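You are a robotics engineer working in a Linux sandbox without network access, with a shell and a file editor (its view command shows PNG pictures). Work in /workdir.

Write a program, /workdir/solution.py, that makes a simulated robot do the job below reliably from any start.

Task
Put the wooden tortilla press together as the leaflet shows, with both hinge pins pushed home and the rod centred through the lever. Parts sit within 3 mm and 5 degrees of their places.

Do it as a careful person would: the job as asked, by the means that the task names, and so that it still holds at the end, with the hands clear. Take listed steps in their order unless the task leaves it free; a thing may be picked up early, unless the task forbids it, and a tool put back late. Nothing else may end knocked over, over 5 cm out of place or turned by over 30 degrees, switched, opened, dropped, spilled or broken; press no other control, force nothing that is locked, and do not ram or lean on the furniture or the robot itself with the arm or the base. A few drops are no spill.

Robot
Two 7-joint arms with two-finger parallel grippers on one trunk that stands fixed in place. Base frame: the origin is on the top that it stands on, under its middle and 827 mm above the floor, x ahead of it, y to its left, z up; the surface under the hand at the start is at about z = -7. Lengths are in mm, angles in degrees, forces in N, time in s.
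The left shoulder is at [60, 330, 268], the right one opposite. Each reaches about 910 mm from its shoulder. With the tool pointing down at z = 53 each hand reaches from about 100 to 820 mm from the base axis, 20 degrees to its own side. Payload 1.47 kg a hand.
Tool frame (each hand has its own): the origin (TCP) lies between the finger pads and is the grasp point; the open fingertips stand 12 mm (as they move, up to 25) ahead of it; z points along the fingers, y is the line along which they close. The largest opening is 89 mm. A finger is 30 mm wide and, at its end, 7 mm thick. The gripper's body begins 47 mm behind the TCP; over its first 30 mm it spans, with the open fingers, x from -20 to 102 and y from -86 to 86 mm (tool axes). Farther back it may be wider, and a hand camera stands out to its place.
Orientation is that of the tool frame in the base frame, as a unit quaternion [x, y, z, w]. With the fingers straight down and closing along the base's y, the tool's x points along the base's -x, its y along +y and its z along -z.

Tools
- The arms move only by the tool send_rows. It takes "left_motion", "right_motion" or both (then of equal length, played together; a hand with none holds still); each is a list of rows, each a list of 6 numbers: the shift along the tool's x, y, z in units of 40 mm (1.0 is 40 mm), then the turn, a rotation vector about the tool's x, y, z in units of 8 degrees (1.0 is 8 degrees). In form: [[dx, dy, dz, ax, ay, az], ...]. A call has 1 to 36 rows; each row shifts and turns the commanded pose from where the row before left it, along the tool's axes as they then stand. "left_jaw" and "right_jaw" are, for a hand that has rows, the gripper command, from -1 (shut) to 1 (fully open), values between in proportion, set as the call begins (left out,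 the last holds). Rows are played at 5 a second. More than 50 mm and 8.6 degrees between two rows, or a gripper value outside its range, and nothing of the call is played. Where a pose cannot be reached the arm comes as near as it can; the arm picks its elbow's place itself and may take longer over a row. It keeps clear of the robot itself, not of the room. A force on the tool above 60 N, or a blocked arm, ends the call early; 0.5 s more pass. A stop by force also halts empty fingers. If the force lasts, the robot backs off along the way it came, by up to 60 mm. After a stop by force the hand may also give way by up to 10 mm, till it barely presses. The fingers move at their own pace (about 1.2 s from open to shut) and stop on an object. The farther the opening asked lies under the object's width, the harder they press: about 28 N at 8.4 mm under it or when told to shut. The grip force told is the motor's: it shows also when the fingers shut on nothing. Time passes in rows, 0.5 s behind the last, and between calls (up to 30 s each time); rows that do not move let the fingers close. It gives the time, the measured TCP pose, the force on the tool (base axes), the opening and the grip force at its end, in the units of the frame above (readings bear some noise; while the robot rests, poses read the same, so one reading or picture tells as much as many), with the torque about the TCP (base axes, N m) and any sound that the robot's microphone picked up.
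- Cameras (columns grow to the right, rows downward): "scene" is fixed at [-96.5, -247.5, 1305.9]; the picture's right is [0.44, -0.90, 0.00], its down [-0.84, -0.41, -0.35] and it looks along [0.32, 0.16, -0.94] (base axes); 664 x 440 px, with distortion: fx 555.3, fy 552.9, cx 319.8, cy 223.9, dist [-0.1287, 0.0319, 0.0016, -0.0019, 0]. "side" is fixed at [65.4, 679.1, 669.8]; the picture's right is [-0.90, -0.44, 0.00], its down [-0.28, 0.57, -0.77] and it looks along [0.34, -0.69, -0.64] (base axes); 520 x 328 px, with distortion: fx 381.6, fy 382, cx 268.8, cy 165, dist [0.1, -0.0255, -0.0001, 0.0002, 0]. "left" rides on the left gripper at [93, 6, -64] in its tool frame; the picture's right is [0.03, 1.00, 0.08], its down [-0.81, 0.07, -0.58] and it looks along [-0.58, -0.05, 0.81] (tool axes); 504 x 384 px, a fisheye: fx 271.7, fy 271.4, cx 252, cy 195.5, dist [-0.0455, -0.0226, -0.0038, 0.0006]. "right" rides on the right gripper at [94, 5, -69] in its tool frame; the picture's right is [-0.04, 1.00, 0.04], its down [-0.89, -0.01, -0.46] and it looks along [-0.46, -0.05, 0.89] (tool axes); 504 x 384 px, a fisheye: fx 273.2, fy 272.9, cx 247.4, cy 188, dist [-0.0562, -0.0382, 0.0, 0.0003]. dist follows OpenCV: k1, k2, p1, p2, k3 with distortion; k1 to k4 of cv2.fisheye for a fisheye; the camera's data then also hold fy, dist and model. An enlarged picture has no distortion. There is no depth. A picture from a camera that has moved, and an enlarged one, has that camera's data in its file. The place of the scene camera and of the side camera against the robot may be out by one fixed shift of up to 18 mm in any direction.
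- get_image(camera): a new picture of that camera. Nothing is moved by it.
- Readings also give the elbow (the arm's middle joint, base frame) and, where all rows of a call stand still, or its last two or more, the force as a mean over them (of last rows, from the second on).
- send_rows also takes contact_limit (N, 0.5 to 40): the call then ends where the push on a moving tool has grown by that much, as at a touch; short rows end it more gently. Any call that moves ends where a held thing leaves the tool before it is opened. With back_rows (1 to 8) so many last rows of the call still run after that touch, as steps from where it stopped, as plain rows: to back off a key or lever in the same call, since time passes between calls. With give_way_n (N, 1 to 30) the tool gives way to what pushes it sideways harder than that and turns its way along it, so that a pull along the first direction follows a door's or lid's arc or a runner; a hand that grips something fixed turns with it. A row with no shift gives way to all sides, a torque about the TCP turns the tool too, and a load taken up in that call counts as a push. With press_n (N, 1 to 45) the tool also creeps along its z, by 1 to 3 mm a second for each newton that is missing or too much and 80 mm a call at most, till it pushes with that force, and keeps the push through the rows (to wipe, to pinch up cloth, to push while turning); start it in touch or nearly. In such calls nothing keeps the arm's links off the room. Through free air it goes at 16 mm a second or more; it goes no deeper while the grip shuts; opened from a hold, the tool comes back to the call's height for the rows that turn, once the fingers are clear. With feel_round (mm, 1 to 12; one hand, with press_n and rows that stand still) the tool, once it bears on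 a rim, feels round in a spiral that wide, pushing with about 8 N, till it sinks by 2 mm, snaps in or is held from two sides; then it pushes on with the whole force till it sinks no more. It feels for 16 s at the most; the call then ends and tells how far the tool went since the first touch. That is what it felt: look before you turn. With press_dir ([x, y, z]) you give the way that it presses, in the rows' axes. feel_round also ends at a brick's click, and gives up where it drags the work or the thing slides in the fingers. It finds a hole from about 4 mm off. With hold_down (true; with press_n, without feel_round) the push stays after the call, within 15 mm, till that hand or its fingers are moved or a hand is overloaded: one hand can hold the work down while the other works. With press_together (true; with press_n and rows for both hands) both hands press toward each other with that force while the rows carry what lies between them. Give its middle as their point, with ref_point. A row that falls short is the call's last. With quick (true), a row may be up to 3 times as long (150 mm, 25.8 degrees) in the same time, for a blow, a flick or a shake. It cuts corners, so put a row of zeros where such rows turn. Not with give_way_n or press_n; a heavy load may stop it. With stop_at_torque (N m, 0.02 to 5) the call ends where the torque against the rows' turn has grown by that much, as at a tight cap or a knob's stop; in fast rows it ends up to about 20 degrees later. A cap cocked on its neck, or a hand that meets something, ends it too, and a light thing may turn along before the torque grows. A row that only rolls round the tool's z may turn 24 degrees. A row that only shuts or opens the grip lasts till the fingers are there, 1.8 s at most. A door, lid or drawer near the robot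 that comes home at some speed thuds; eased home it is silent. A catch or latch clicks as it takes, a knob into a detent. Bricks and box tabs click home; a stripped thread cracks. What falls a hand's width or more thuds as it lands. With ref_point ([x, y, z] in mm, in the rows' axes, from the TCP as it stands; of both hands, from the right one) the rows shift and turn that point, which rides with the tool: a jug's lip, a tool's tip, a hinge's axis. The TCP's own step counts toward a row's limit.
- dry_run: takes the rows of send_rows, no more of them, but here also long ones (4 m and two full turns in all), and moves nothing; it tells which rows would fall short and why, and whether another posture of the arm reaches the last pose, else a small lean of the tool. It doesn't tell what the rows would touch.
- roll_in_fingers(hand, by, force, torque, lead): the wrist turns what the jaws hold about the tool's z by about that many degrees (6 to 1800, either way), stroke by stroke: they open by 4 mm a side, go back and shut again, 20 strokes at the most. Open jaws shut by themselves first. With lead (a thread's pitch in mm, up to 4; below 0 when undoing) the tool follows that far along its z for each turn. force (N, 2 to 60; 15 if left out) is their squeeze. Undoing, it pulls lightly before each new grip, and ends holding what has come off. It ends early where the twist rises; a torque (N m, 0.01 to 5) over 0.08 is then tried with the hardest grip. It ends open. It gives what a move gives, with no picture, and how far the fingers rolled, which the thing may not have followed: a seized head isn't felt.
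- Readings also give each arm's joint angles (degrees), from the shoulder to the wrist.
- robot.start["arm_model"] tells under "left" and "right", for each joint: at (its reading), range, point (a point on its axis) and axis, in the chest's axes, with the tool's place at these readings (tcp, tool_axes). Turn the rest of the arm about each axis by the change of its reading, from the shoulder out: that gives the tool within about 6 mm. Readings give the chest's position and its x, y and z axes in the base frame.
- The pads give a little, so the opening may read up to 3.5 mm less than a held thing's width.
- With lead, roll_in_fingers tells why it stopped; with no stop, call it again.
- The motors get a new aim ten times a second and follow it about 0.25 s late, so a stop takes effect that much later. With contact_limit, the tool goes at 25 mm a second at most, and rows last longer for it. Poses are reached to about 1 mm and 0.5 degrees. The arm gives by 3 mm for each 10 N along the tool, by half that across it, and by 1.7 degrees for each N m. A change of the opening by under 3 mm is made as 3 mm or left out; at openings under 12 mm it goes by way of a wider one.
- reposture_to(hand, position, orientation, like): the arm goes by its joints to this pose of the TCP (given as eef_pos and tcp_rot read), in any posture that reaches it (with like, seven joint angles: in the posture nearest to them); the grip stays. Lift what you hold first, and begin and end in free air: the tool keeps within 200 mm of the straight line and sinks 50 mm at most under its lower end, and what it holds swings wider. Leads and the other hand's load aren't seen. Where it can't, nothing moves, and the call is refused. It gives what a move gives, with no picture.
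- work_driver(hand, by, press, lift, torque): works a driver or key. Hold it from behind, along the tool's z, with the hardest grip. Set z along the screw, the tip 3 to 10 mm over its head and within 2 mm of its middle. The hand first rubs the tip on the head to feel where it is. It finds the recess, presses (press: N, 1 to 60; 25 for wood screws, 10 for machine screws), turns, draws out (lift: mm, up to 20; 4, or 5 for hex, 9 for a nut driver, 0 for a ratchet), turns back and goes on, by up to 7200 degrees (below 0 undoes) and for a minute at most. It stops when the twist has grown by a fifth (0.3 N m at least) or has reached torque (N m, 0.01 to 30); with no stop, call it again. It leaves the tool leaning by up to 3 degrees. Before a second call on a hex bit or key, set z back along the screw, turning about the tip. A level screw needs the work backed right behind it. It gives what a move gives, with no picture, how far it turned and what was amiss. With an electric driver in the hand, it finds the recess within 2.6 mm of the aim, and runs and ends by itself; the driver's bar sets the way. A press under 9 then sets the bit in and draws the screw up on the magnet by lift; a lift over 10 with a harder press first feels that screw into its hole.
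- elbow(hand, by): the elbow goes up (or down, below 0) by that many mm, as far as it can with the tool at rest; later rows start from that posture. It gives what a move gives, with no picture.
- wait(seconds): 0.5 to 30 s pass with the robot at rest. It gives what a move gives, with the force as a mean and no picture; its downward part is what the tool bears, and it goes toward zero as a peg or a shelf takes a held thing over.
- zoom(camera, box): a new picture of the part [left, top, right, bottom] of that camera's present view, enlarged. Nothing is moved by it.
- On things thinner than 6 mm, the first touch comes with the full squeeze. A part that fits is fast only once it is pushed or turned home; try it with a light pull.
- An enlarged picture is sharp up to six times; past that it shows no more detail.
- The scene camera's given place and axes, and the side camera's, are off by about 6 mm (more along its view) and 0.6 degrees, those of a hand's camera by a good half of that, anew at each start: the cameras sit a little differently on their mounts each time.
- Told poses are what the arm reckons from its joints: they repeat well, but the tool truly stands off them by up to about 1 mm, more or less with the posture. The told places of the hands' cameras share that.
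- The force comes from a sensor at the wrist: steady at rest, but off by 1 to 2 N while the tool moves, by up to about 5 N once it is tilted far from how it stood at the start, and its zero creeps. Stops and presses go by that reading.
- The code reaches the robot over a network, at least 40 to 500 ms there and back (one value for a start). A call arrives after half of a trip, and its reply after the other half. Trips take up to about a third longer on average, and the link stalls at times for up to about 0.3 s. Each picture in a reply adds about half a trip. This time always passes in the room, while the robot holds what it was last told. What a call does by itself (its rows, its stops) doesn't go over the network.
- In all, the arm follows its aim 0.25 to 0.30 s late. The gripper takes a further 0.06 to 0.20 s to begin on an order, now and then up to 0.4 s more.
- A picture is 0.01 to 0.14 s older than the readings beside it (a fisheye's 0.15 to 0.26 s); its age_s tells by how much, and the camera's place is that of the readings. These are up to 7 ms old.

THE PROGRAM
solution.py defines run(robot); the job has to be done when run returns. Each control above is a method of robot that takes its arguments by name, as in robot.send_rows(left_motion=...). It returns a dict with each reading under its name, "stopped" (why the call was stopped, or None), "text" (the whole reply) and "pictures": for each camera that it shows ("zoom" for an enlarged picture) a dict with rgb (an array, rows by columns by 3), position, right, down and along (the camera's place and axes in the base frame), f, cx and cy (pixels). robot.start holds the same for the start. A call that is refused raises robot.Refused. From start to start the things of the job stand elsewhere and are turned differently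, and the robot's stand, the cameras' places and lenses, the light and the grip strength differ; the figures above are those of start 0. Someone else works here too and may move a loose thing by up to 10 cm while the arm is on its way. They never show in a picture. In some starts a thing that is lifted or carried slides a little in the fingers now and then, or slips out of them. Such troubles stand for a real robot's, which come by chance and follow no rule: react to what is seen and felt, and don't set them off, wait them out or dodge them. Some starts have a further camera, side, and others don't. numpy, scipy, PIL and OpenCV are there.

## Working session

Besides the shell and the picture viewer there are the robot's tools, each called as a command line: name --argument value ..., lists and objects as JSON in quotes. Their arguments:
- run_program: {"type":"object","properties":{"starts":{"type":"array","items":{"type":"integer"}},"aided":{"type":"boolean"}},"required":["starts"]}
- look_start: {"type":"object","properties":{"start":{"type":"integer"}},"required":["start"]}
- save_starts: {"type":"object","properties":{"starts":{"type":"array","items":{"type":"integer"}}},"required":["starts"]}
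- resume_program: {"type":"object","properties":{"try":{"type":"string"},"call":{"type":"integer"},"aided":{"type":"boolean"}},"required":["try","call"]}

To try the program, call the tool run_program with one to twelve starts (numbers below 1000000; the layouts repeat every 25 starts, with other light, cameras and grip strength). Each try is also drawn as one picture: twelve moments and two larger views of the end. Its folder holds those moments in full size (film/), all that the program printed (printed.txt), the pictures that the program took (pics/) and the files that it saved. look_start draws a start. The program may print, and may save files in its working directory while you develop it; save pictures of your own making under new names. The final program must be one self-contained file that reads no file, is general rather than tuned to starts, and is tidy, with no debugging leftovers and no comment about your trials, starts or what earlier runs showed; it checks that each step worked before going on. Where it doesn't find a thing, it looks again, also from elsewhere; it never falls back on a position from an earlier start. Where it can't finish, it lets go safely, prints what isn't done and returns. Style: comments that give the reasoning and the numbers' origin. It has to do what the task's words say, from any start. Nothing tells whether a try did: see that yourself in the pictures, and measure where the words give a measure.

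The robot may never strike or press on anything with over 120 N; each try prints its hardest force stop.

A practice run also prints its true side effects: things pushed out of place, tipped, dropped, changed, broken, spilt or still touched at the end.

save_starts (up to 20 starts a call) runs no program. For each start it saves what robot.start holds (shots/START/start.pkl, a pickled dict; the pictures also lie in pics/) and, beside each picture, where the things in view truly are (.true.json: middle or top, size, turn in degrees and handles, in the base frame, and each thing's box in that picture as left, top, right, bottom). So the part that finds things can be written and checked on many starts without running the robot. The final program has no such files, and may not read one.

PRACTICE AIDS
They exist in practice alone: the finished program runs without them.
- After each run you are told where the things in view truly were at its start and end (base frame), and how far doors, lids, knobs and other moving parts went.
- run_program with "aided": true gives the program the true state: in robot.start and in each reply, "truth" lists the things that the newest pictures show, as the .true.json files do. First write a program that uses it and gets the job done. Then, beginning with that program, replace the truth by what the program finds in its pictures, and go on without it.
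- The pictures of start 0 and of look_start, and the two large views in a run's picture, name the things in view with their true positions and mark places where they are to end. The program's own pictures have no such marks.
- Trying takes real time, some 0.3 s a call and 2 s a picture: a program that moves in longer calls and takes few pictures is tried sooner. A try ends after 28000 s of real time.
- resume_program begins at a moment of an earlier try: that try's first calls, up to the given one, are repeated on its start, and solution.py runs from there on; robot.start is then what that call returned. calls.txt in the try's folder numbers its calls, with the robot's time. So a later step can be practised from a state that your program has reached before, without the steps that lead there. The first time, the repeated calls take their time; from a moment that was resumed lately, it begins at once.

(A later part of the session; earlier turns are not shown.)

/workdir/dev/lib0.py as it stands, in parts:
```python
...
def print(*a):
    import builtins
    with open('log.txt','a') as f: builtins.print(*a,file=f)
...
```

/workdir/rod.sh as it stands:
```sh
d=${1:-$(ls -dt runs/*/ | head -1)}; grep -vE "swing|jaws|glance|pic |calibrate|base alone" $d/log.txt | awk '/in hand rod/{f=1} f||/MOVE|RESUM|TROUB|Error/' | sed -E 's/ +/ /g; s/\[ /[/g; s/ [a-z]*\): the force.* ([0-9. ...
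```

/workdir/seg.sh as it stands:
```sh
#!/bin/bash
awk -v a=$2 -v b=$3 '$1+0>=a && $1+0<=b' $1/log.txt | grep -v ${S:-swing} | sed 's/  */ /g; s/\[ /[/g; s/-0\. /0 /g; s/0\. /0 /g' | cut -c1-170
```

```bash
cd /workdir && bash rod.sh runs/032_start28 | grep -v "refit\|level" | tail -n +8 | cut -c1-125
```

```text
 853 MOVE tall post left 5.84 [420.32 -139.77 36.99] -> [257.19 72.62 61.33] True lean 30 60 [0. 15.31 40.06] [0 -0.5 0.87] 3
 934 MOVE lever left 1.48 [395.91 -94.74 32.98] -> [366.86 64.63 89.31] True lean 0 0 [0. 0 17.55] [0 -1. -0.] 38.45260000000
1014 MOVE rod left 5.29 [244.85 -254.19 36.62] -> [265.75 5.74 89.57] True lean 0 15 [4. 0 17.94] [1. 0 -0.] 23.8096
1059 in hand rod 0.61 1.0 [-0.04 -0.36 1.15 0.02 -1.57 -0.46]
1064 glide l [-0.1 -14.3 51.5] err [0.68 0.4 0.62] F [0.1 0 -0.6] w 7.2 711.7
1066 in hand rod 0.58 1.0 [0.01 -0.02 0.02 0 0. -0.06]
1069 glide l [-4.3 0.5 0] err [0.73 0.37 0.72] F [0.3 -0.1 -0.7] w 7.2 715.0
1073 glide l [-36.4 0.3 -1.] err [29.27 0.16 0.78] F [0.2 0 -0.2] w 7.2 STOP 717.8
1074 glide l [0.5 -0.2 0.7] err [-0.08 0.48 -0.4] F [0.2 -0.7 1.8] w 7.2 718.8
1078 glide l [-29.8 0.3 -0.8] err [27.39 0.43 -0.44] F [0.1 -1.1 2.5] w 7.2 STOP 720.9
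1080 glide l [0.5 1. -1.2] err [-0.09 0.24 0.48] F [0.8 -0.3 0.7] w 7.2 722.1
1083 glide l [-27.9 0.3 -0.7] err [26.23 -0.14 0.11] F [0.2 -1.1 0.3] w 7.2 STOP 723.9
1086 glide l [0.5 -2. 0.3] err [0.52 0.64 -0.77] F [-0.8 -1.6 2.5] w 7.2 725.2
1089 glide l [-26.7 0.2 -0.7] err [26.35 0.22 -0.23] F [-0.2 -1.5 2.2] w 7.2 STOP 727.0
1091 glide l [0.5 2. 1.3] err [0.44 -0.82 -1.83] F [1.3 -1.2 3.8] w 7.2 728.4
1095 glide l [-26.8 0.2 -0.7] err [25.98 -0.34 -1.36] F [0.5 -1.2 2.5] w 7.2 STOP 730.3
1097 glide l [0.6 -0.7 -2.6] err [-0.3 0.54 0.56] F [0.4 -1.2 0.6] w 7.2 731.7
1107 glide l [-26.4 0.2 -0.7] err [-0.82 0.24 1.5] F [0.2 0 -0.7] w 7.2 739.3
1110 glide l [1. 0 -35.] err [-1.21 -0.04 1.52] F [-0.2 0.1 -0.2] w 17.1 741.7
1111 glide l [0.5 4.8 -17.9] err [-1.14 0.38 1.15] F [-0.1 0.4 -0.5] w 17.1 742.7
1122 SEEN rod [44.94 0.52 3.52]
1122 MOVE rod left 0.22 [272.3 -56.19 102.8 ] -> [260.57 50.21 89.71] True lean 3 0 [61.18 0 17.33] [1. 0 -0.] 0
1130 glide l [0 0 51.7] err [0.05 0.39 -0.05] F [0.1 0.1 -0.3] w 0.0 764.0
1131 glide l [-5. -0.2 -0.3] err [-0.03 -0.77 -0.03] F [-0.1 0.1 -0.4] w 0.0 765.5
1134 glide l [-10. -0.4 -0.6] err [5.69 0.51 -0.2] F [0.2 -1.3 0.4] w 0.0 STOP 767.9
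1135 glide l [0.4 0 0.9] err [-0.24 0.37 0.78] F [0.2 -0.6 0.3] w 0.0 768.9
1139 glide l [-6.1 -0.3 -0.4] err [5.17 0.64 0.47] F [0.1 -0.6 0.2] w 0.0 STOP 770.5
1141 glide l [0.6 0.8 -1.7] err [0.21 -0.4 0.9] F [0. 0.1 -0.3] w 0.0 771.7
1143 glide l [-5.7 -0.2 -0.4] err [4.57 -0.12 0.36] F [0.1 -0.5 -0.2] w 0.0 STOP 773.4
1145 glide l [0.5 -2.2 1.] err [0.52 0.1 0.45] F [-0.1 0.1 -0.4] w 0.0 774.8
1148 glide l [-5. -0.2 -0.3] err [4.42 0.58 0.07] F [0.2 -1.5 0.6] w 0.0 STOP 776.5
1150 glide l [0.3 2.8 0.9] err [-0.33 -0.07 -0.02] F [0.8 -2. 1.5] w 0.0 777.9
1153 glide l [-4.9 -0.2 -0.3] err [3.46 0.2 -0.21] F [0.8 -2.5 1.1] w 0.0 STOP 780.0
1156 glide l [0.8 -1.6 -2.8] err [-0.28 0.61 0.87] F [-0.1 0.2 -0.3] w 0.0 781.6
1158 glide l [-3.9 -0.2 -0.2] err [2.51 0.13 0.02] F [0. -0.7 0.1] w 0.0 STOP 783.3
1161 glide l [0.3 -0.8 3.6] err [0.11 0.73 0.69] F [-0.1 -0.6 0.6] w 0.0 784.9
1164 glide l [-3. -0.1 -0.2] err [2.61 -0.01 0.08] F [0.1 -0.7 0.2] w 0.0 STOP 786.5
1167 glide l [0.5 3.2 -2.2] err [-0.25 0.1 0.37] F [0.1 0.3 -0.3] w 0.0 788.1
1169 glide l [-3.1 -0.1 -0.2] err [2.47 -0.02 0.16] F [0.4 -1.3 0.6] w 0.0 STOP 789.7
1171 glide l [0.7 -4.2 -0.5] err [-0.16 0.69 0.69] F [-0.3 0.3 -0.3] w 0.0 791.5
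1173 glide l [-3. -0.1 -0.2] err [0.23 0.38 0.68] F [0.1 -1.1 0.4] w 0.0 793.1
1176 glide l [-37.2 0.5 -1.3] err [36.68 0.13 1.54] F [0.1 -1.8 1. ] w 0.0 STOP 794.6
1178 glide l [0.5 0 0.8] err [0.31 0.79 0.15] F [0.1 -1.6 1. ] w 0.0 795.6
1180 glide l [-37.2 0.5 -1.3] err [36.93 0.47 1.01] F [0.4 -1.7 1. ] w 0.0 STOP 797.0
1182 glide l [0.6 0.8 -1.7] err [-0.88 1.1 1.03] F [0. 0.1 -0.5] w 0.0 798.2
1197 glide l [-37.4 0.5 -1.3] err [1.08 0.14 2.21] F [-0.3 0.3 -0.3] w 0.0 806.2
1199 glide l [6. 0.3 0.4] err [1.41 0.22 1.83] F [-0.1 0.3 -0.4] w 0.0 807.2
1200 glide l [0. 0 -47.9] err [1.07 0.47 1.96] F [-0.3 0.2 -0.6] w 0.0 808.4
1213 SEEN rod [2.38 0.97 4.53]
1213 MOVE rod left 0.25 [267.15 -10.87 110.34] -> [260.27 50.78 89.56] True lean 4 0 [61.18 0 17.33] [1. 0 -0.] 0
1220 glide l [0 -0.1 46.2] err [0.16 -0.11 1.07] F [0. 0.1 -0.1] w 0.0 828.5
1221 glide l [-4.8 -0.4 1.3] err [0.24 0.28 0.62] F [-0.1 0.1 -0.1] w 0.0 829.9
1224 glide l [-4.3 -0.4 1.1] err [0.28 0.28 0.19] F [0. 0.2 -0.2] w 0.0 831.9
1225 glide l [5.8 0.5 -1.5] err [0.01 0.01 0.8] F [-0.4 0.4 -0.1] w 0.0 832.9
1226 glide l [0. 0.1 -47.1] err [0.38 0.26 0.68] F [-0.2 0.3 -0.5] w 0.0 834.1
1238 SEEN rod [3.62 0.83 3.4 ]
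1238 MOVE rod left 0.2 [266.31 -10.52 109.14] -> [260.22 53.11 89.82] True lean 3 0 [61.18 0 17.33] [1. 0 -0.] 0
1245 glide l [0 0 47.] err [-0.36 0.31 0.15] F [-0.1 0.3 -0.1] w 0.0 854.7
1247 glide l [-4.9 -0.7 0.6] err [-0.19 0.29 -0.76] F [-0.3 0 -0.3] w 0.0 856.1
1251 glide l [-5.6 -0.8 0.7] err [0.36 -0.27 0.15] F [-0.2 -0.3 -0.4] w 0.0 859.3
1251 glide l [5.9 0.8 -0.7] err [0.3 0.55 -0.02] F [-0.2 0.2 -0.1] w 0.0 860.2
1253 glide l [0 0 -47.6] err [0.41 -0.34 -0.63] F [-0.3 0.4 -0.4] w 0.0 861.6
1264 SEEN rod [1.8 1.08 3.22]
1268 Traceback (most recent call last):
 File "solution.py", line 2293, in run
 job.work()
 ~~~~~~~~^^
 File "solution.py", line 2392, in _work2
 _work(j); _judge(j.robot); note('TRIAL END', dict(j.moves), dict(j.setbacks))
 ~~~~~~^^^^^^^^^
 File "solution.py", line 2347, in _judge
 E = min((errs(d) for d in np.linspace(-.5, .5, 11)), key=lambda E: sum(min(e, 5) ** 2 for _, e in E))
 File "solution.py", line 2347, in <genexpr>
 E = min((errs(d) for d in np.linspace(-.5, .5, 11)), key=lambda E: sum(min(e, 5) ** 2 for _, e in E))
 ~~~~^^^
 File "solution.py", line 2346, in errs
 return [(_KIND[x['name']], min(np.linalg.norm((B @ t.T)[:3, 3] - x['centre']) for t in seats if t.kind == _KIND[x['name']]))
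 ~~~^^^^^^^^^^^^^^^^^^^^^^^^^^^^^^^^^^^^^^^^^^^^^^^^^^^^^^^^^^^^^^^^^^^^^^^^^^^^^^^^^^^^^^^^^^^^^
ValueError: min() iterable argument is empty

During handling of the above exception, another exception occurred:

Traceback (most recent call last):
 File "solution.py", line 2352, in _withdraw2
 try: _judge(self.robot)
 ~~~~~~^^^^^^^^^^^^
 File "solution.py", line 2347, in _judge
 E = min((errs(d) for d in np.linspace(-.5, .5, 11)), key=lambda E: sum(min(e, 5) ** 2 for _, e in E))
 File "solution.py", line 2347, in <genexpr>
 E = min((errs(d) for d in np.linspace(-.5, .5, 11)), key=lambda E: sum(min(e, 5) ** 2 for _, e in E))
 ~~~~^^^
 File "solution.py", line 2346, in errs
 return [(_KIND[x['name']], min(np.linalg.norm((B @ t.T)[:3, 3] - x['centre']) for t in seats if t.kind == _KIND[x['name']]))
 ~~~^^^^^^^^^^^^^^^^^^^^^^^^^^^^^^^^^^^^^^^^^^^^^^^^^^^^^^^^^^^^^^^^^^^^^^^^^^^^^^^^^^^^^^^^^^^^^
ValueError: min() iterable argument is empty

1268 Traceback (most recent call last):
 File "solution.py", line 2323, in run
 try: _run(robot)
 ~~~~^^^^^^^
 File "solution.py", line 2293, in run
 job.work()
 ~~~~~~~~^^
 File "solution.py", line 2392, in _work2
 _work(j); _judge(j.robot); note('TRIAL END', dict(j.moves), dict(j.setbacks))
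 ~~~~~~^^^^^^^^^
 File "solution.py", line 2347, in _judge
 E = min((errs(d) for d in np.linspace(-.5, .5, 11)), key=lambda E: sum(min(e, 5) ** 2 for _, e in E))
 File "solution.py", line 2347, in <genexpr>
 E = min((errs(d) for d in np.linspace(-.5, .5, 11)), key=lambda E: sum(min(e, 5) ** 2 for _, e in E))
 ~~~~^^^
 File "solution.py", line 2346, in errs
 return [(_KIND[x['name']], min(np.linalg.norm((B @ t.T)[:3, 3] - x['centre']) for t in seats if t.kind == _KIND[x['name']]))
 ~~~^^^^^^^^^^^^^^^^^^^^^^^^^^^^^^^^^^^^^^^^^^^^^^^^^^^^^^^^^^^^^^^^^^^^^^^^^^^^^^^^^^^^^^^^^^^^^
ValueError: min() iterable argument is empty
```

```bash
cd /workdir && sed -n 1,140p src/b_shapes.py
```

```text
# ---------------------------------------------------------------------------
# Shapes
# ---------------------------------------------------------------------------

def box(x, y, z):
    """Low and high corner; each extent is (low, high), or one number for +- that much."""
    return np.array([(-e, e) if np.isscalar(e) else sorted(e) for e in (x, y, z)], float).T


def dots(start, end, spacing=1.2):
    """Points along a line, short of its ends, with the line's direction."""
    start, end = np.array(start, float), np.array(end, float)
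    count = max(2, int(np.linalg.norm(end - start) / spacing) - 1)
    points = np.linspace(start, end, count + 2)[1:-1]
    return np.c_[points, np.tile(unit(end - start), (count, 1))]


def dabs(scale, stripes):
    """Rows of point and paint along stripes of (paint, start, end)."""
    return np.array([(*p, paint) for paint, *ends in stripes for p in np.linspace(*ends, 12) * scale]).reshape(-1, 4)


def box_distance(points, boxes):
    """Signed distance of each point to the nearest of some boxes."""
    out = np.abs(points[..., None, :] - boxes.mean(1)) - (boxes[:, 1] - boxes[:, 0]) / 2
    return (np.linalg.norm(np.maximum(out, 0), axis=-1) + np.minimum(out.max(-1), 0)).min(-1)


def behind(points, eye, boxes):
    """Which points some boxes hide from the eye."""
    way = eye - points
    way = np.where(np.abs(way) < 1e-9, 1e-9, way)
    t = (boxes[None] - points[:, None, None]) / way[:, None, None]
    enter, leave = t.min(2).max(2), t.max(2).min(2)
    return ((enter < leave) & (leave > 0) & (enter < 1)).any(1)


def placed(T, boxes):
    """Boxes at a pose as solids: for each its middle and its three half edges."""
    half = (boxes[:, 1] - boxes[:, 0]) / 2
    return np.concatenate([carry(T, boxes.mean(1))[:, None], half[:, :, None] * T[:3, :3].T], 1)


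def extent(solids, way=Z):
    """The least and the most that solids reach along a direction."""
    along = solids @ way
    half = np.abs(along[:, 1:]).sum(1)
    return (along[:, 0] - half).min(), (along[:, 0] + half).max()


def clearance(A, B, enough=30.0):
    """The gap between two sets of solids by the separating-axis test, below 0 in overlap."""
    apart = np.abs(A[:, None, 0] - B[:, 0]) - np.abs(A[:, None, 1:]).sum(2) - np.abs(B[:, 1:]).sum(1)
    i, j = np.nonzero(apart.max(2) < enough)
    if not len(i):
        return enough
    edges = np.concatenate([A[i, 1:], B[j, 1:]], 1)
    crossed = np.cross(edges[:, :3, None], edges[:, None, 3:]).reshape(-1, 9, 3)
    axes = unit(np.concatenate([edges, crossed], 1) + 1e-6)
    gaps = np.abs(axes @ (A[i, 0] - B[j, 0])[..., None])[..., 0] - np.abs(axes @ edges.transpose(0, 2, 1)).sum(2)
    return min(enough, gaps.max(1).min())


def from_balls(solids, balls):
    """The gap between some solids and some balls (middle and radius)."""
    out = np.abs(unit(solids[:, 1:]) @ (balls[:, :3] - solids[:, :1]).swapaxes(1, 2)) \
        - np.linalg.norm(solids[:, 1:], axis=2, keepdims=True)
    return (np.linalg.norm(np.maximum(out, 0), axis=1) - balls[:, 3]).min()


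class Joinery:
    """A shape made of boxes. `bores` run along x: (half length, y, z, radius). `mortises`
    are flat boxes that mark rectangular openings in a top face."""

    ROUNDING = 1.0  # radius of the wood's edges

    def __init__(self, scale, boxes, bores=(), mortises=(), stripes=()):
        self.boxes, self.paint = np.array(boxes) * scale, dabs(scale, stripes)
        creases = np.vstack([self._creases(b) for b in self.boxes])
        found = [creases[:, :6]]
        for low, high in np.array(mortises).reshape(-1, 2, 3) * scale:
            corners = [low, (high[0], *low[1:]), high, (low[0], *high[1:])]
            found += [dots(corners[i - 1], corners[i], 0.6) for i in range(4)]
        phi = np.radians(np.arange(0, 360, 10))
        for half, y, z, radius in np.array(bores).reshape(-1, 4) * scale:
            for x in (-half, half):
                found.append(np.c_[0 * phi + x, y + radius * np.cos(phi), z + radius * np.sin(phi),
                                   0 * phi, -np.sin(phi), np.cos(phi)])
        self.lines = np.vstack(found)
        self.bulges = np.pad(creases[:, 6:], ((0, len(self.lines) - len(creases)), (0, 0)))
        self.cores = self.boxes + (0.29 * self.ROUNDING + 0.02) * np.array([[1], [-1]])

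    def _creases(self, corners):
        """A box's edges, less the stretches where it merges with another: round a real
        crease one or three of the four quadrants are wood. The crown of a rounded edge lies
        0.29 radii inside both faces; the last columns lead from its centre to that crown."""
        found = []
        for axis, first, second in itertools.product(range(3), (0, 1), (0, 1)):
            u, v = (axis + 1) % 3, (axis + 2) % 3
            ends, outward = corners.copy(), np.zeros(3)
            ends[:, u], ends[:, v] = corners[first, u], corners[second, v]
            outward[[u, v]] = 2 * first - 1, 2 * second - 1
            line = dots(*ends)
            filled = sum(box_distance(line[:, :3] + a * np.eye(3)[u] + b * np.eye(3)[v], self.boxes) < 0
                         for a in (-0.1, 0.1) for b in (-0.1, 0.1))
            outward = np.outer(filled == 1, self.ROUNDING * outward)
            found.append(np.c_[line[:, :3] - 0.29 * outward, line[:, 3:], 0.71 * outward][filled % 2 == 1])
        return np.vstack(found)

    def outline(self, eye):
        """Rows of point and direction for the edges seen from the eye. Against the
        background a rounded edge shows where the sight line grazes it."""
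        seen = ~behind(self.lines[:, :3], eye, self.cores)
        lines, bulges = self.lines[seen], self.bulges[seen]
        normals = unit(np.cross(eye - lines[:, :3], lines[:, 3:]))
        out = (normals * bulges).sum(1, keepdims=True)
        lines[:, :3] += (np.abs(out) > 0.6 * self.ROUNDING) * (np.sign(out) * self.ROUNDING * normals - bulges)
        return lines


class Turned:
    """A shape turned about x, from its profile of (x, radius)."""

    def __init__(self, scale, profile, boxes, stripes):
        self.profile = np.array(profile, float) * scale
        self.boxes, self.paint = np.array(boxes) * scale, dabs(scale, stripes)

    def outline(self, eye):
        """The silhouette: where each cone of the profile turns away from the eye, and the
        arcs of the rims that join those lines."""
        away, bearing = np.hypot(eye[1], eye[2]), np.arctan2(eye[2], eye[1])
        steps = np.diff(self.profile, axis=0)
        x, radius = self.profile[:-1].T
        facing = (radius + steps[:, 1] / np.maximum(steps[:, 0], 1e-6) * (eye[0] - x)) / away
        limb = np.arccos(np.clip(facing, -1, 1))
        found = [np.empty((0, 6))]
        for i, side in itertools.product(range(len(steps)), (-1, 1)):
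            phi = bearing + side * limb[i]
```

```bash
cd /workdir && sed -n 140,321p src/b_shapes.py | grep -n -A60 "def make_shapes" | cut -c1-170; grep -E "pic|SEEN|MOVE" runs/032_start28/log.txt | tail -32 | cut -c1-100
```

```text
85:def make_shapes(s):
86-    """The press's parts, measured in enlarged pictures. A kit's sizes all go with one
87-    factor s (1 for a 270 mm base). In the finished press all parts have the base's axes:
88-    x across, y toward the hinge, z up. Each origin is the middle of the part's extent."""
89-    return {
90-        "base": Joinery(s, [box(90, 135, 15)], mortises=[
91-            box((side * a, side * b), y, (15, 15)) for side in (-1, 1)
92-            for a, b, y in ((59.6, 76.4, (100.1, 120.9)), (16.3, 29.2, (-124.5, -99.4)))]),
93-        "short post": Joinery(s, [box(12, 17, (-6, 24)), box(8, 10, (-22, -6)), box(6, 8, (-24, -22))],
94-                              [(12, 0, 7.3, 4.6)]),
95-        "tall post": Joinery(s, [box(10, 17, (-28, 46)), box(6, 12, (-44, -28)), box(4, 10, (-46, -44))],
96-                             [(10, 0, 29.4, 4.6)]),
97-        "plate": Joinery(s, [box(80, (-104.5, 65), (-23, 1)), box(55, (65, 104.5), (-23, 1)),
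98-                             box(60, (-34.5, -6.5), (1, 23))], [(55, 89.6, -9.7, 4.6)]),
99-        # The lever's bore counts fourfold, since it alone tells on which side the lever lies.
100-        "lever": Joinery(s, [box(11.5, (-123.5, 49), 11), box(10.7, (49, 122.7), 10.2)],
101-                         4 * [(11.5, -110, 0, 4.5)], stripes=[(RED, (0, 53, 10), (0, 119, 10))]),
102-        "pin": Turned(s, [(-32.8, 0), (-32.8, 5.9), (-31.9, 8), (-29.8, 8.85), (-15.6, 8.85), (-15.6, 3.92),
103-                          (29.8, 3.92), (32.8, 1.8), (32.8, 0)],
104-                      [box((-32.8, -15.6), 9, 9), box((-15.6, 32.8), 4, 4)],
105-                      [(RED, (-31.8, 0, 0), (-16.6, 0, 0)), (GREY, (-10, 0, 0), (29, 0, 0))]),
106-        "rod": Turned(s, [(-47, 0), (-47, 1.8), (-44, 3.92), (44, 3.92), (47, 1.8), (47, 0)],
107-                      [box(47, 4, 4)], [(GREY, (-44, 0, 0), (44, 0, 0))]),
108-        # The board's top is its z = 0; on it are fixed four sockets and four cradles.
109-        "board": Joinery(s, [box(390, 165, (-10, 0))] + [
110-            box(wide, deep, (0, high)) + (x, y, 0) for xs, y, wide, deep, high in (
111-                ((240, 325), 115, 15.5, 17.5, 15), ((240, 325), 25, 13.5, 19.5, 15),
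112-                ((250, 310), -130, 4, 11, 15), ((270,), -60, 4, 11, 10), ((-240,), 135, 4, 11, 10))
113-            for x in xs]),
114-        # An A3 sheet: x along its foot, y up its face.
115-        "leaflet": Joinery(1, [box(210, (0, 297), (-2, 0))], stripes=[
116-            (GREY, (side * 205, 5, 0), end) for side in (-1, 1) for end in ((0, 5, 0), (side * 205, 80, 0))]),
117-        "leaflet's stand": Blocks([box(210, (0, 297), (-130, 0))]),
118-    }
119-
120-
121-def upright(kind, T):
122-    """A pose, rolled about the part's axis as far as that makes no difference, so that its z points upward."""
123-    if kind == "lever":
124-        return max(T, T @ turn(Y, 180), key=lambda rolled: rolled[2, 2] - rolled[2, 0])
125-    return T @ turn(X, np.degrees(np.arctan2(-T[2, 1], T[2, 2]))) if kind in ROUND else T
126-
127-
128-def resting_poses(kind, shape, every=False):
129-    """How a part can lie on the plane z = 0, up to a turn about z. Poses that only differ
130-    by the part's symmetry are left out unless `every` is set."""
131-    if kind == "pin":  # on its head's rim and its tip
132-        return [shift(z=0.8 * shape.profile[:, 1].max()) @ turn(Y, 6.2)]
133-    turns = [pose()] + [turn(Y, 90)] * (kind == "lever")
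134-    if "post" in kind:
135-        turns += [turn(X, 180)] + [turn(axis, by) for axis in (X, Y) for by in (90, -90)[:1 + every]]
136-    return [raised(T, -extent(placed(T, shape.boxes))[0]) for T in turns]
137-
138-
139-def leaning_poses(kind, shape):
140-    """How a part that has fallen against something can stand on the plane z = 0: tilted from
141-    its resting poses, in steps that lift one end by 20 mm."""
142-    for rest in resting_poses(kind, shape):
143-        tilts = []
144-        for axis, way in ((X, Y), (Y, X)):
145-            step = min(25, np.degrees(20 / np.ptp(extent(placed(rest, shape.boxes), way))))
 953    pic 40
 961    pic 41
 976    pic 42
 978    pic 43
 983    pic 44
 984    pic 45
1006    pic 46
1007    pic 47
1007 SEEN lever [0.75 0.   0.12]
1014 MOVE rod left 5.29 [ 244.85 -254.19   36.62] -> [265.75   5.74  89.57] True lean 0 15 [ 4.   -0
1028    pic 48
1038    pic 49
1046    pic 50
1059    pic 51
1060    pic 52
1066    pic 53
1067    pic 54
1121    pic 55
1122    pic 56
1122 SEEN rod [44.94  0.52  3.52]
1122 MOVE rod left 0.22 [272.3  -56.19 102.8 ] -> [260.57  50.21  89.71] True lean 3 0 [61.18 -0.   
1213    pic 57
1213    pic 58
1213 SEEN rod [2.38 0.97 4.53]
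1213 MOVE rod left 0.25 [267.15 -10.87 110.34] -> [260.27  50.78  89.56] True lean 4 0 [61.18 -0.   
1237    pic 59
1238    pic 60
1238 SEEN rod [3.62 0.83 3.4 ]
1238 MOVE rod left 0.2 [266.31 -10.52 109.14] -> [260.22  53.11  89.82] True lean 3 0 [61.18 -0.   1
1264    pic 61
1264    pic 62
1264 SEEN rod [1.8  1.08 3.22]
```

```bash
cd /workdir && python -c "
import cv2,glob,numpy as np
d='runs/032_start28/'
ims=[cv2.imread(glob.glob(d+f'f{n:03d}_*.jpg')[0]) for n in (48,56,58)]
print([i.shape for i in ims])
cv2.imwrite('v/a1.png',np.vstack([i[:,:1008] for i in ims]))
"; ls runs/032_start28/film; grep -E "SEEN tall|MOVE tall|feel|press l|press r" runs/032_start28/log.txt | cut -c1-150
```

```text
[(504, 1008, 3), (504, 1008, 3), (504, 1008, 3)]
00_0s.png
01_33s.png
02_66s.png
03_84s.png
04_163s.png
05_225s.png
06_323s.png
07_449s.png
08_617s.png
09_724s.png
10_849s.png
11_876s.png
 719 MOVE tall post left 1.13 [ 349.96 -273.72   96.74] -> [263.14  28.12  61.31] True lean 15 15 [-0.   -3.7  46.72] [0.   0.97 0.26] 35.524
 788 SEEN tall post [0.38 0.   0.06]
 792 MOVE tall post right 9.79 [ 585.33 -263.49   26.28] -> [ 460.   -140.     21.12] False lean 0 0 [ 0.   14.3  32.91] [ 0.  0. -1.] 27.524
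 853 SEEN tall post None
 853 MOVE tall post left 5.84 [ 420.32 -139.77   36.99] -> [257.19  72.62  61.33] True lean 30 60 [ 0.   15.31 40.06] [-0.   -0.5   0.87] 35.524
 934 SEEN tall post [0.91 0.   0.15]
```

View /workdir/v/a1.png

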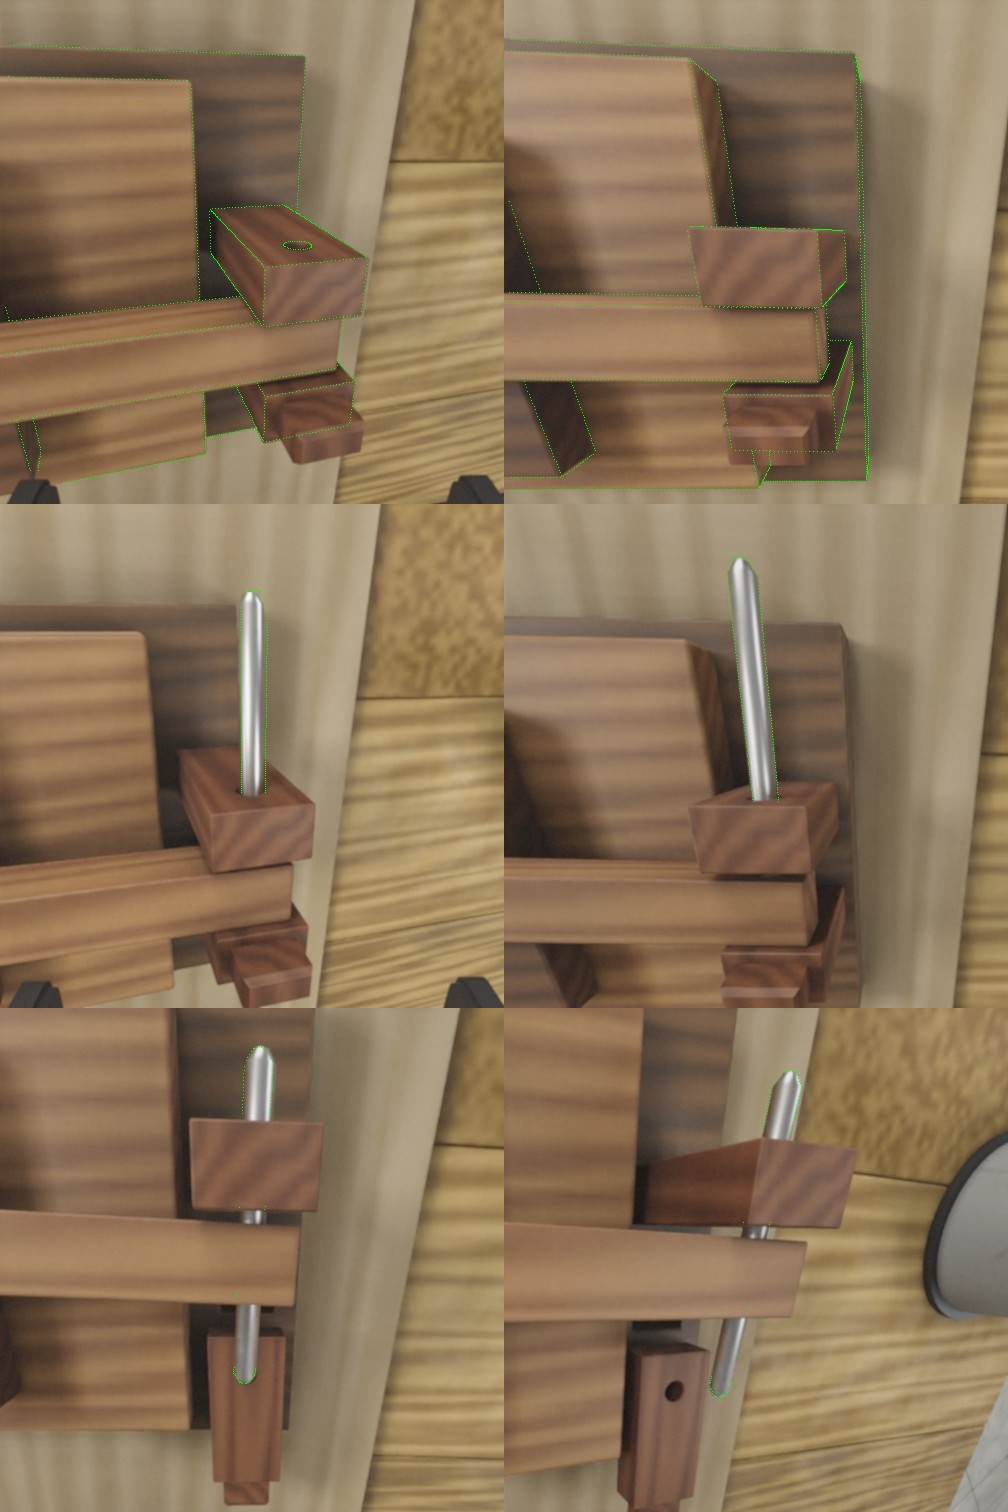

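```bash
cd /workdir && S='-E swing' ./seg.sh runs/032_start28 790 935 | cut -c1-150; grep -E "SEEN tall|MOVE tall" runs/030_start28/log.txt | cut -c1-150
```

```text
 792 MOVE tall post right 9.79 [585.33 -263.49 26.28] -> [460 -140 21.12] False lean 0 0 [0 14.3 32.91] [0 0 -1.] 27.524
 800 jaws 89.0 88.9 0.1 [0.9 -0.1 0 ] 432.5
 811 refit tall post 2 0.64 1.0 [0.2 -0.02 0.3 0 0.31 0.01]
 811 pic 26
 816 glide r [0 0 95.6 0 0 0 ] err [0.32 0.46 0.52 -0.02 -0.11 0.15] F [1.2 -0.1 0 ] w 28.1 None 468.9
 818 refit tall post 3 0.7 1.0 [-0.07 0.07 0 0.01 -0.01 0.03]
 818 pic 27
 819 glide r [0 -0.1 6.9 0 0 0 ] err [0.34 -0.17 0.29 0.03 -0.01 0.14] F [1. -0.4 0.1] w 28.1 None 471.8
 820 glide r [0 0 32.5 0 0 0 ] err [-0.36 0.01 0.42 -0.11 -0.09 0.14] F [1. -0.2 0 ] w 28.1 None 474.0
 822 jaws 0 19.8 28.2 [0.8 -0.1 0.4] 475.6
 823 glide r [0 0 -8. 0 0 -0.] err [-0.33 0.24 0.62 0 -0.12 0 ] F [0.9 -0.1 -0.4] w 19.8 None 476.8
 826 glide r [-32.3 -41. -126.9 0 0 0 ] err [-0.85 0.29 0.17 -0.11 -0.09 0 ] F [0.6 -0.1 -0.5] w 19.8 None 478.8
 830 in hand tall post 0.63 0.999 [0.03 0.04 0.07 0.02 -0.04 -0.03]
 830 pic 28
 832 glide r [0 0 -0.1 0 0 0 ] err [-0.33 0.65 -0.17 0.02 -0.14 0.2 ] F [1. 0 -0.1] w 19.8 None 483.4
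 838 glide r [-0.1 0 113.9 0 0 0 ] err [-0.03 -0.05 1.16 0.02 -0.14 0.2 ] F [0.9 0 0 ] w 19.8 None 488.8
 841 glide r [0 0 16. 0 0 0.] err [0.37 -0.15 -4.74 0.02 -0.14 0.2 ] F [0.6 -0.3 0.4] w 19.8 and): the force on the tool changed by as mu 492.1
 843 jaws 29.8 29.6 0.0 [1. -0.2 0.2] 493.5
 843 glide r [0 0 -35. 0 0 0.] err [-0.43 0.46 0.3 0.02 -0.14 0.2 ] F [0.8 -0.3 -0.2] w 29.6 None 494.7
 844 glide r [0 0 -84.4 0 0 0 ] err [0.17 0.06 -0.03 0.02 -0.03 0.2 ] F [0.7 -0.3 0.1] w 29.6 None 496.2
 847 jaws 89.0 88.9 0.1 [0.7 -0.4 0 ] 500.5
 853 refit tall post 2 0.68 1.0 [-0.03 -0.18 -0.01 0.01 -0.03 0.01]
 853 pic 29
 853 SEEN tall post None
 853 MOVE tall post left 5.84 [420.32 -139.77 36.99] -> [257.19 72.62 61.33] True lean 30 60 [0 15.31 40.06] [0 -0.5 0.87] 35.524
 860 jaws 89.0 88.9 0.0 [0.3 0.1 -0.5] 497.5
 873 refit press 2 0.77 [0.25 0.04 0.07 0 0 0.02]
 873 pic 30
 873 base alone 0.88 [0.17 0.16 0.07 0 0 -0.05]
 873 jaws 89.0 88.9 0.1 [0.1 0.1 -0.6] 531.6
 881 refit tall post 2 0.65 1.0 [0.04 -0.48 0.73 0 -0.07 -0.02]
 881 pic 31
 886 glide l [41.6 -0.1 72.5 0 0 0 ] err [-0.65 -0.11 0.7 -0.17 0.06 -0.02] F [-0.2 -0.1 -0.5] w 35.3 None 547.4
 887 refit tall post 3 0.71 1.0 [0.04 0.26 -0.02 -0.02 -0.06 -0.06]
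 887 pic 32
 888 glide l [3.3 -0.1 5.8 0 0 0.1] err [-1.12 -0.46 1.05 -0.04 0.05 -0.13] F [-0.1 0 -0.6] w 35.3 None 550.3
 890 glide l [17.6 0 30.7 0 0 0 ] err [-0.67 -0.22 0.82 -0.16 0.05 -0.1 ] F [-0.2 -0.2 -0.5] w 35.3 None 552.7
 892 jaws 0 19.8 27.6 [-0.3 0.2 -0.4] 554.3
 895 glide l [-62.3 0.2 -108.7 0 0 0 ] err [-1.26 0.49 0.79 -0.16 0.05 -0.1 ] F [0.1 0.1 -1. ] w 19.8 None 556.4
 903 in hand tall post 0.69 0.999 [0 -0.02 0.02 -0.01 -0.05 0 ]
 903 pic 33
 903 glance 11
 904 refit press 1 0.91 [0 -1.05 0 0 0 -0.02]
 904 pic 34
 909 glide l [-76.1 -0.3 44.8 0 0.1 0 ] err [0.49 0.14 -0.15 -0.22 -0.23 0.16] F [0.2 0.2 -0.4] w 19.8 None 566.9
 911 in hand tall post 0.65 0.999 [-0.02 -0.02 0 0 -0.05 0 ]
 911 pic 35
 911 glance 37
 913 refit press 1 0.65 [-0.06 0.19 -0.04 0 0 0.07]
 913 pic 36
 914 glide l [-3.6 0.1 1.9 0.1 0 0 ] err [0.54 0.2 0.47 0.15 -0.23 -0.1 ] F [-0.3 0.4 -0.7] w 19.8 None 570.2
 919 glide l [-20.4 0 11.7 0 0 0 ] err [2.34 0.33 -1.16 0.2 -0.13 -0.2 ] F [0.1 0.1 0.3] w 19.8 nd): the force on the tool changed by as muc 574.1
 921 jaws 29.8 30.0 0.0 [0.2 0.1 -0.4] 575.5
 922 glide l [30.4 0 -17.4 0 0 0 ] err [0.01 0.48 0.62 0.21 -0.23 -0.2 ] F [0 0.1 -0.6] w 30.0 None 576.6
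 923 glide l [17.5 0 -10 0 0 0 ] err [0.11 0.14 0.27 0.15 -0.38 -0.09] F [0.1 0.2 -0.5] w 30.0 None 577.6
 926 jaws 89.0 88.9 0.0 [0.2 0.1 -0.5] 582.1
 933 refit press 2 0.75 [0.01 0.45 -0.25 0 0 0.07]
 933 pic 37
 933 base alone 0.88 [0.13 0.43 -0.17 0 0 -0.1 ]
 934 level 0.72 [-0.16 -0.9 0 0 0 -0.15] free 0.74 [-0.14 -0.98 0.66 0.13 0.05 -0.12]
 934 refit tall post 2 0.72 1.0 [0.11 0.08 -0.99 -0.13 -0.07 -0.45]
 934 pic 38
 934 SEEN tall post [0.91 0 0.15]
 934 MOVE lever left 1.48 [395.91 -94.74 32.98] -> [366.86 64.63 89.31] True lean 0 0 [0 0 17.55] [0 -1. -0.] 38.452600000000004
 934 jaws 89.0 88.9 0.1 [-0.2 0 -0.6] 589.3
1074 MOVE tall post right 1.68 [ 354.15 -276.38   74.56] -> [257.15  72.31  61.07] True lean 15 15 [-3.59  0.   24.29] [-0.97  0.   -0.26] 49.1772
1140 SEEN tall post [0.26 0.   0.12]
1144 MOVE tall post left 6.15 [ 579.24 -259.41   27.5 ] -> [263.52  28.61  60.92] True lean 30 60 [ 0.   15.47 40.04] [-0.   -0.5   0.87] 35.516
1223 SEEN tall post [1.39 0.   0.5 ]
```

```bash
cd /workdir && python -c "
import cv2,glob,numpy as np
d='runs/032_start28/'
ims=[cv2.imread(glob.glob(d+f'f{n:03d}_*.jpg')[0]) for n in (26,31,38)]
print([i.shape for i in ims])
cv2.imwrite('v/a1.png',np.vstack([i[:,:1008] for i in ims]))
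"
```

```text
[(504, 1008, 3), (504, 1008, 3), (504, 1008, 3)]
```

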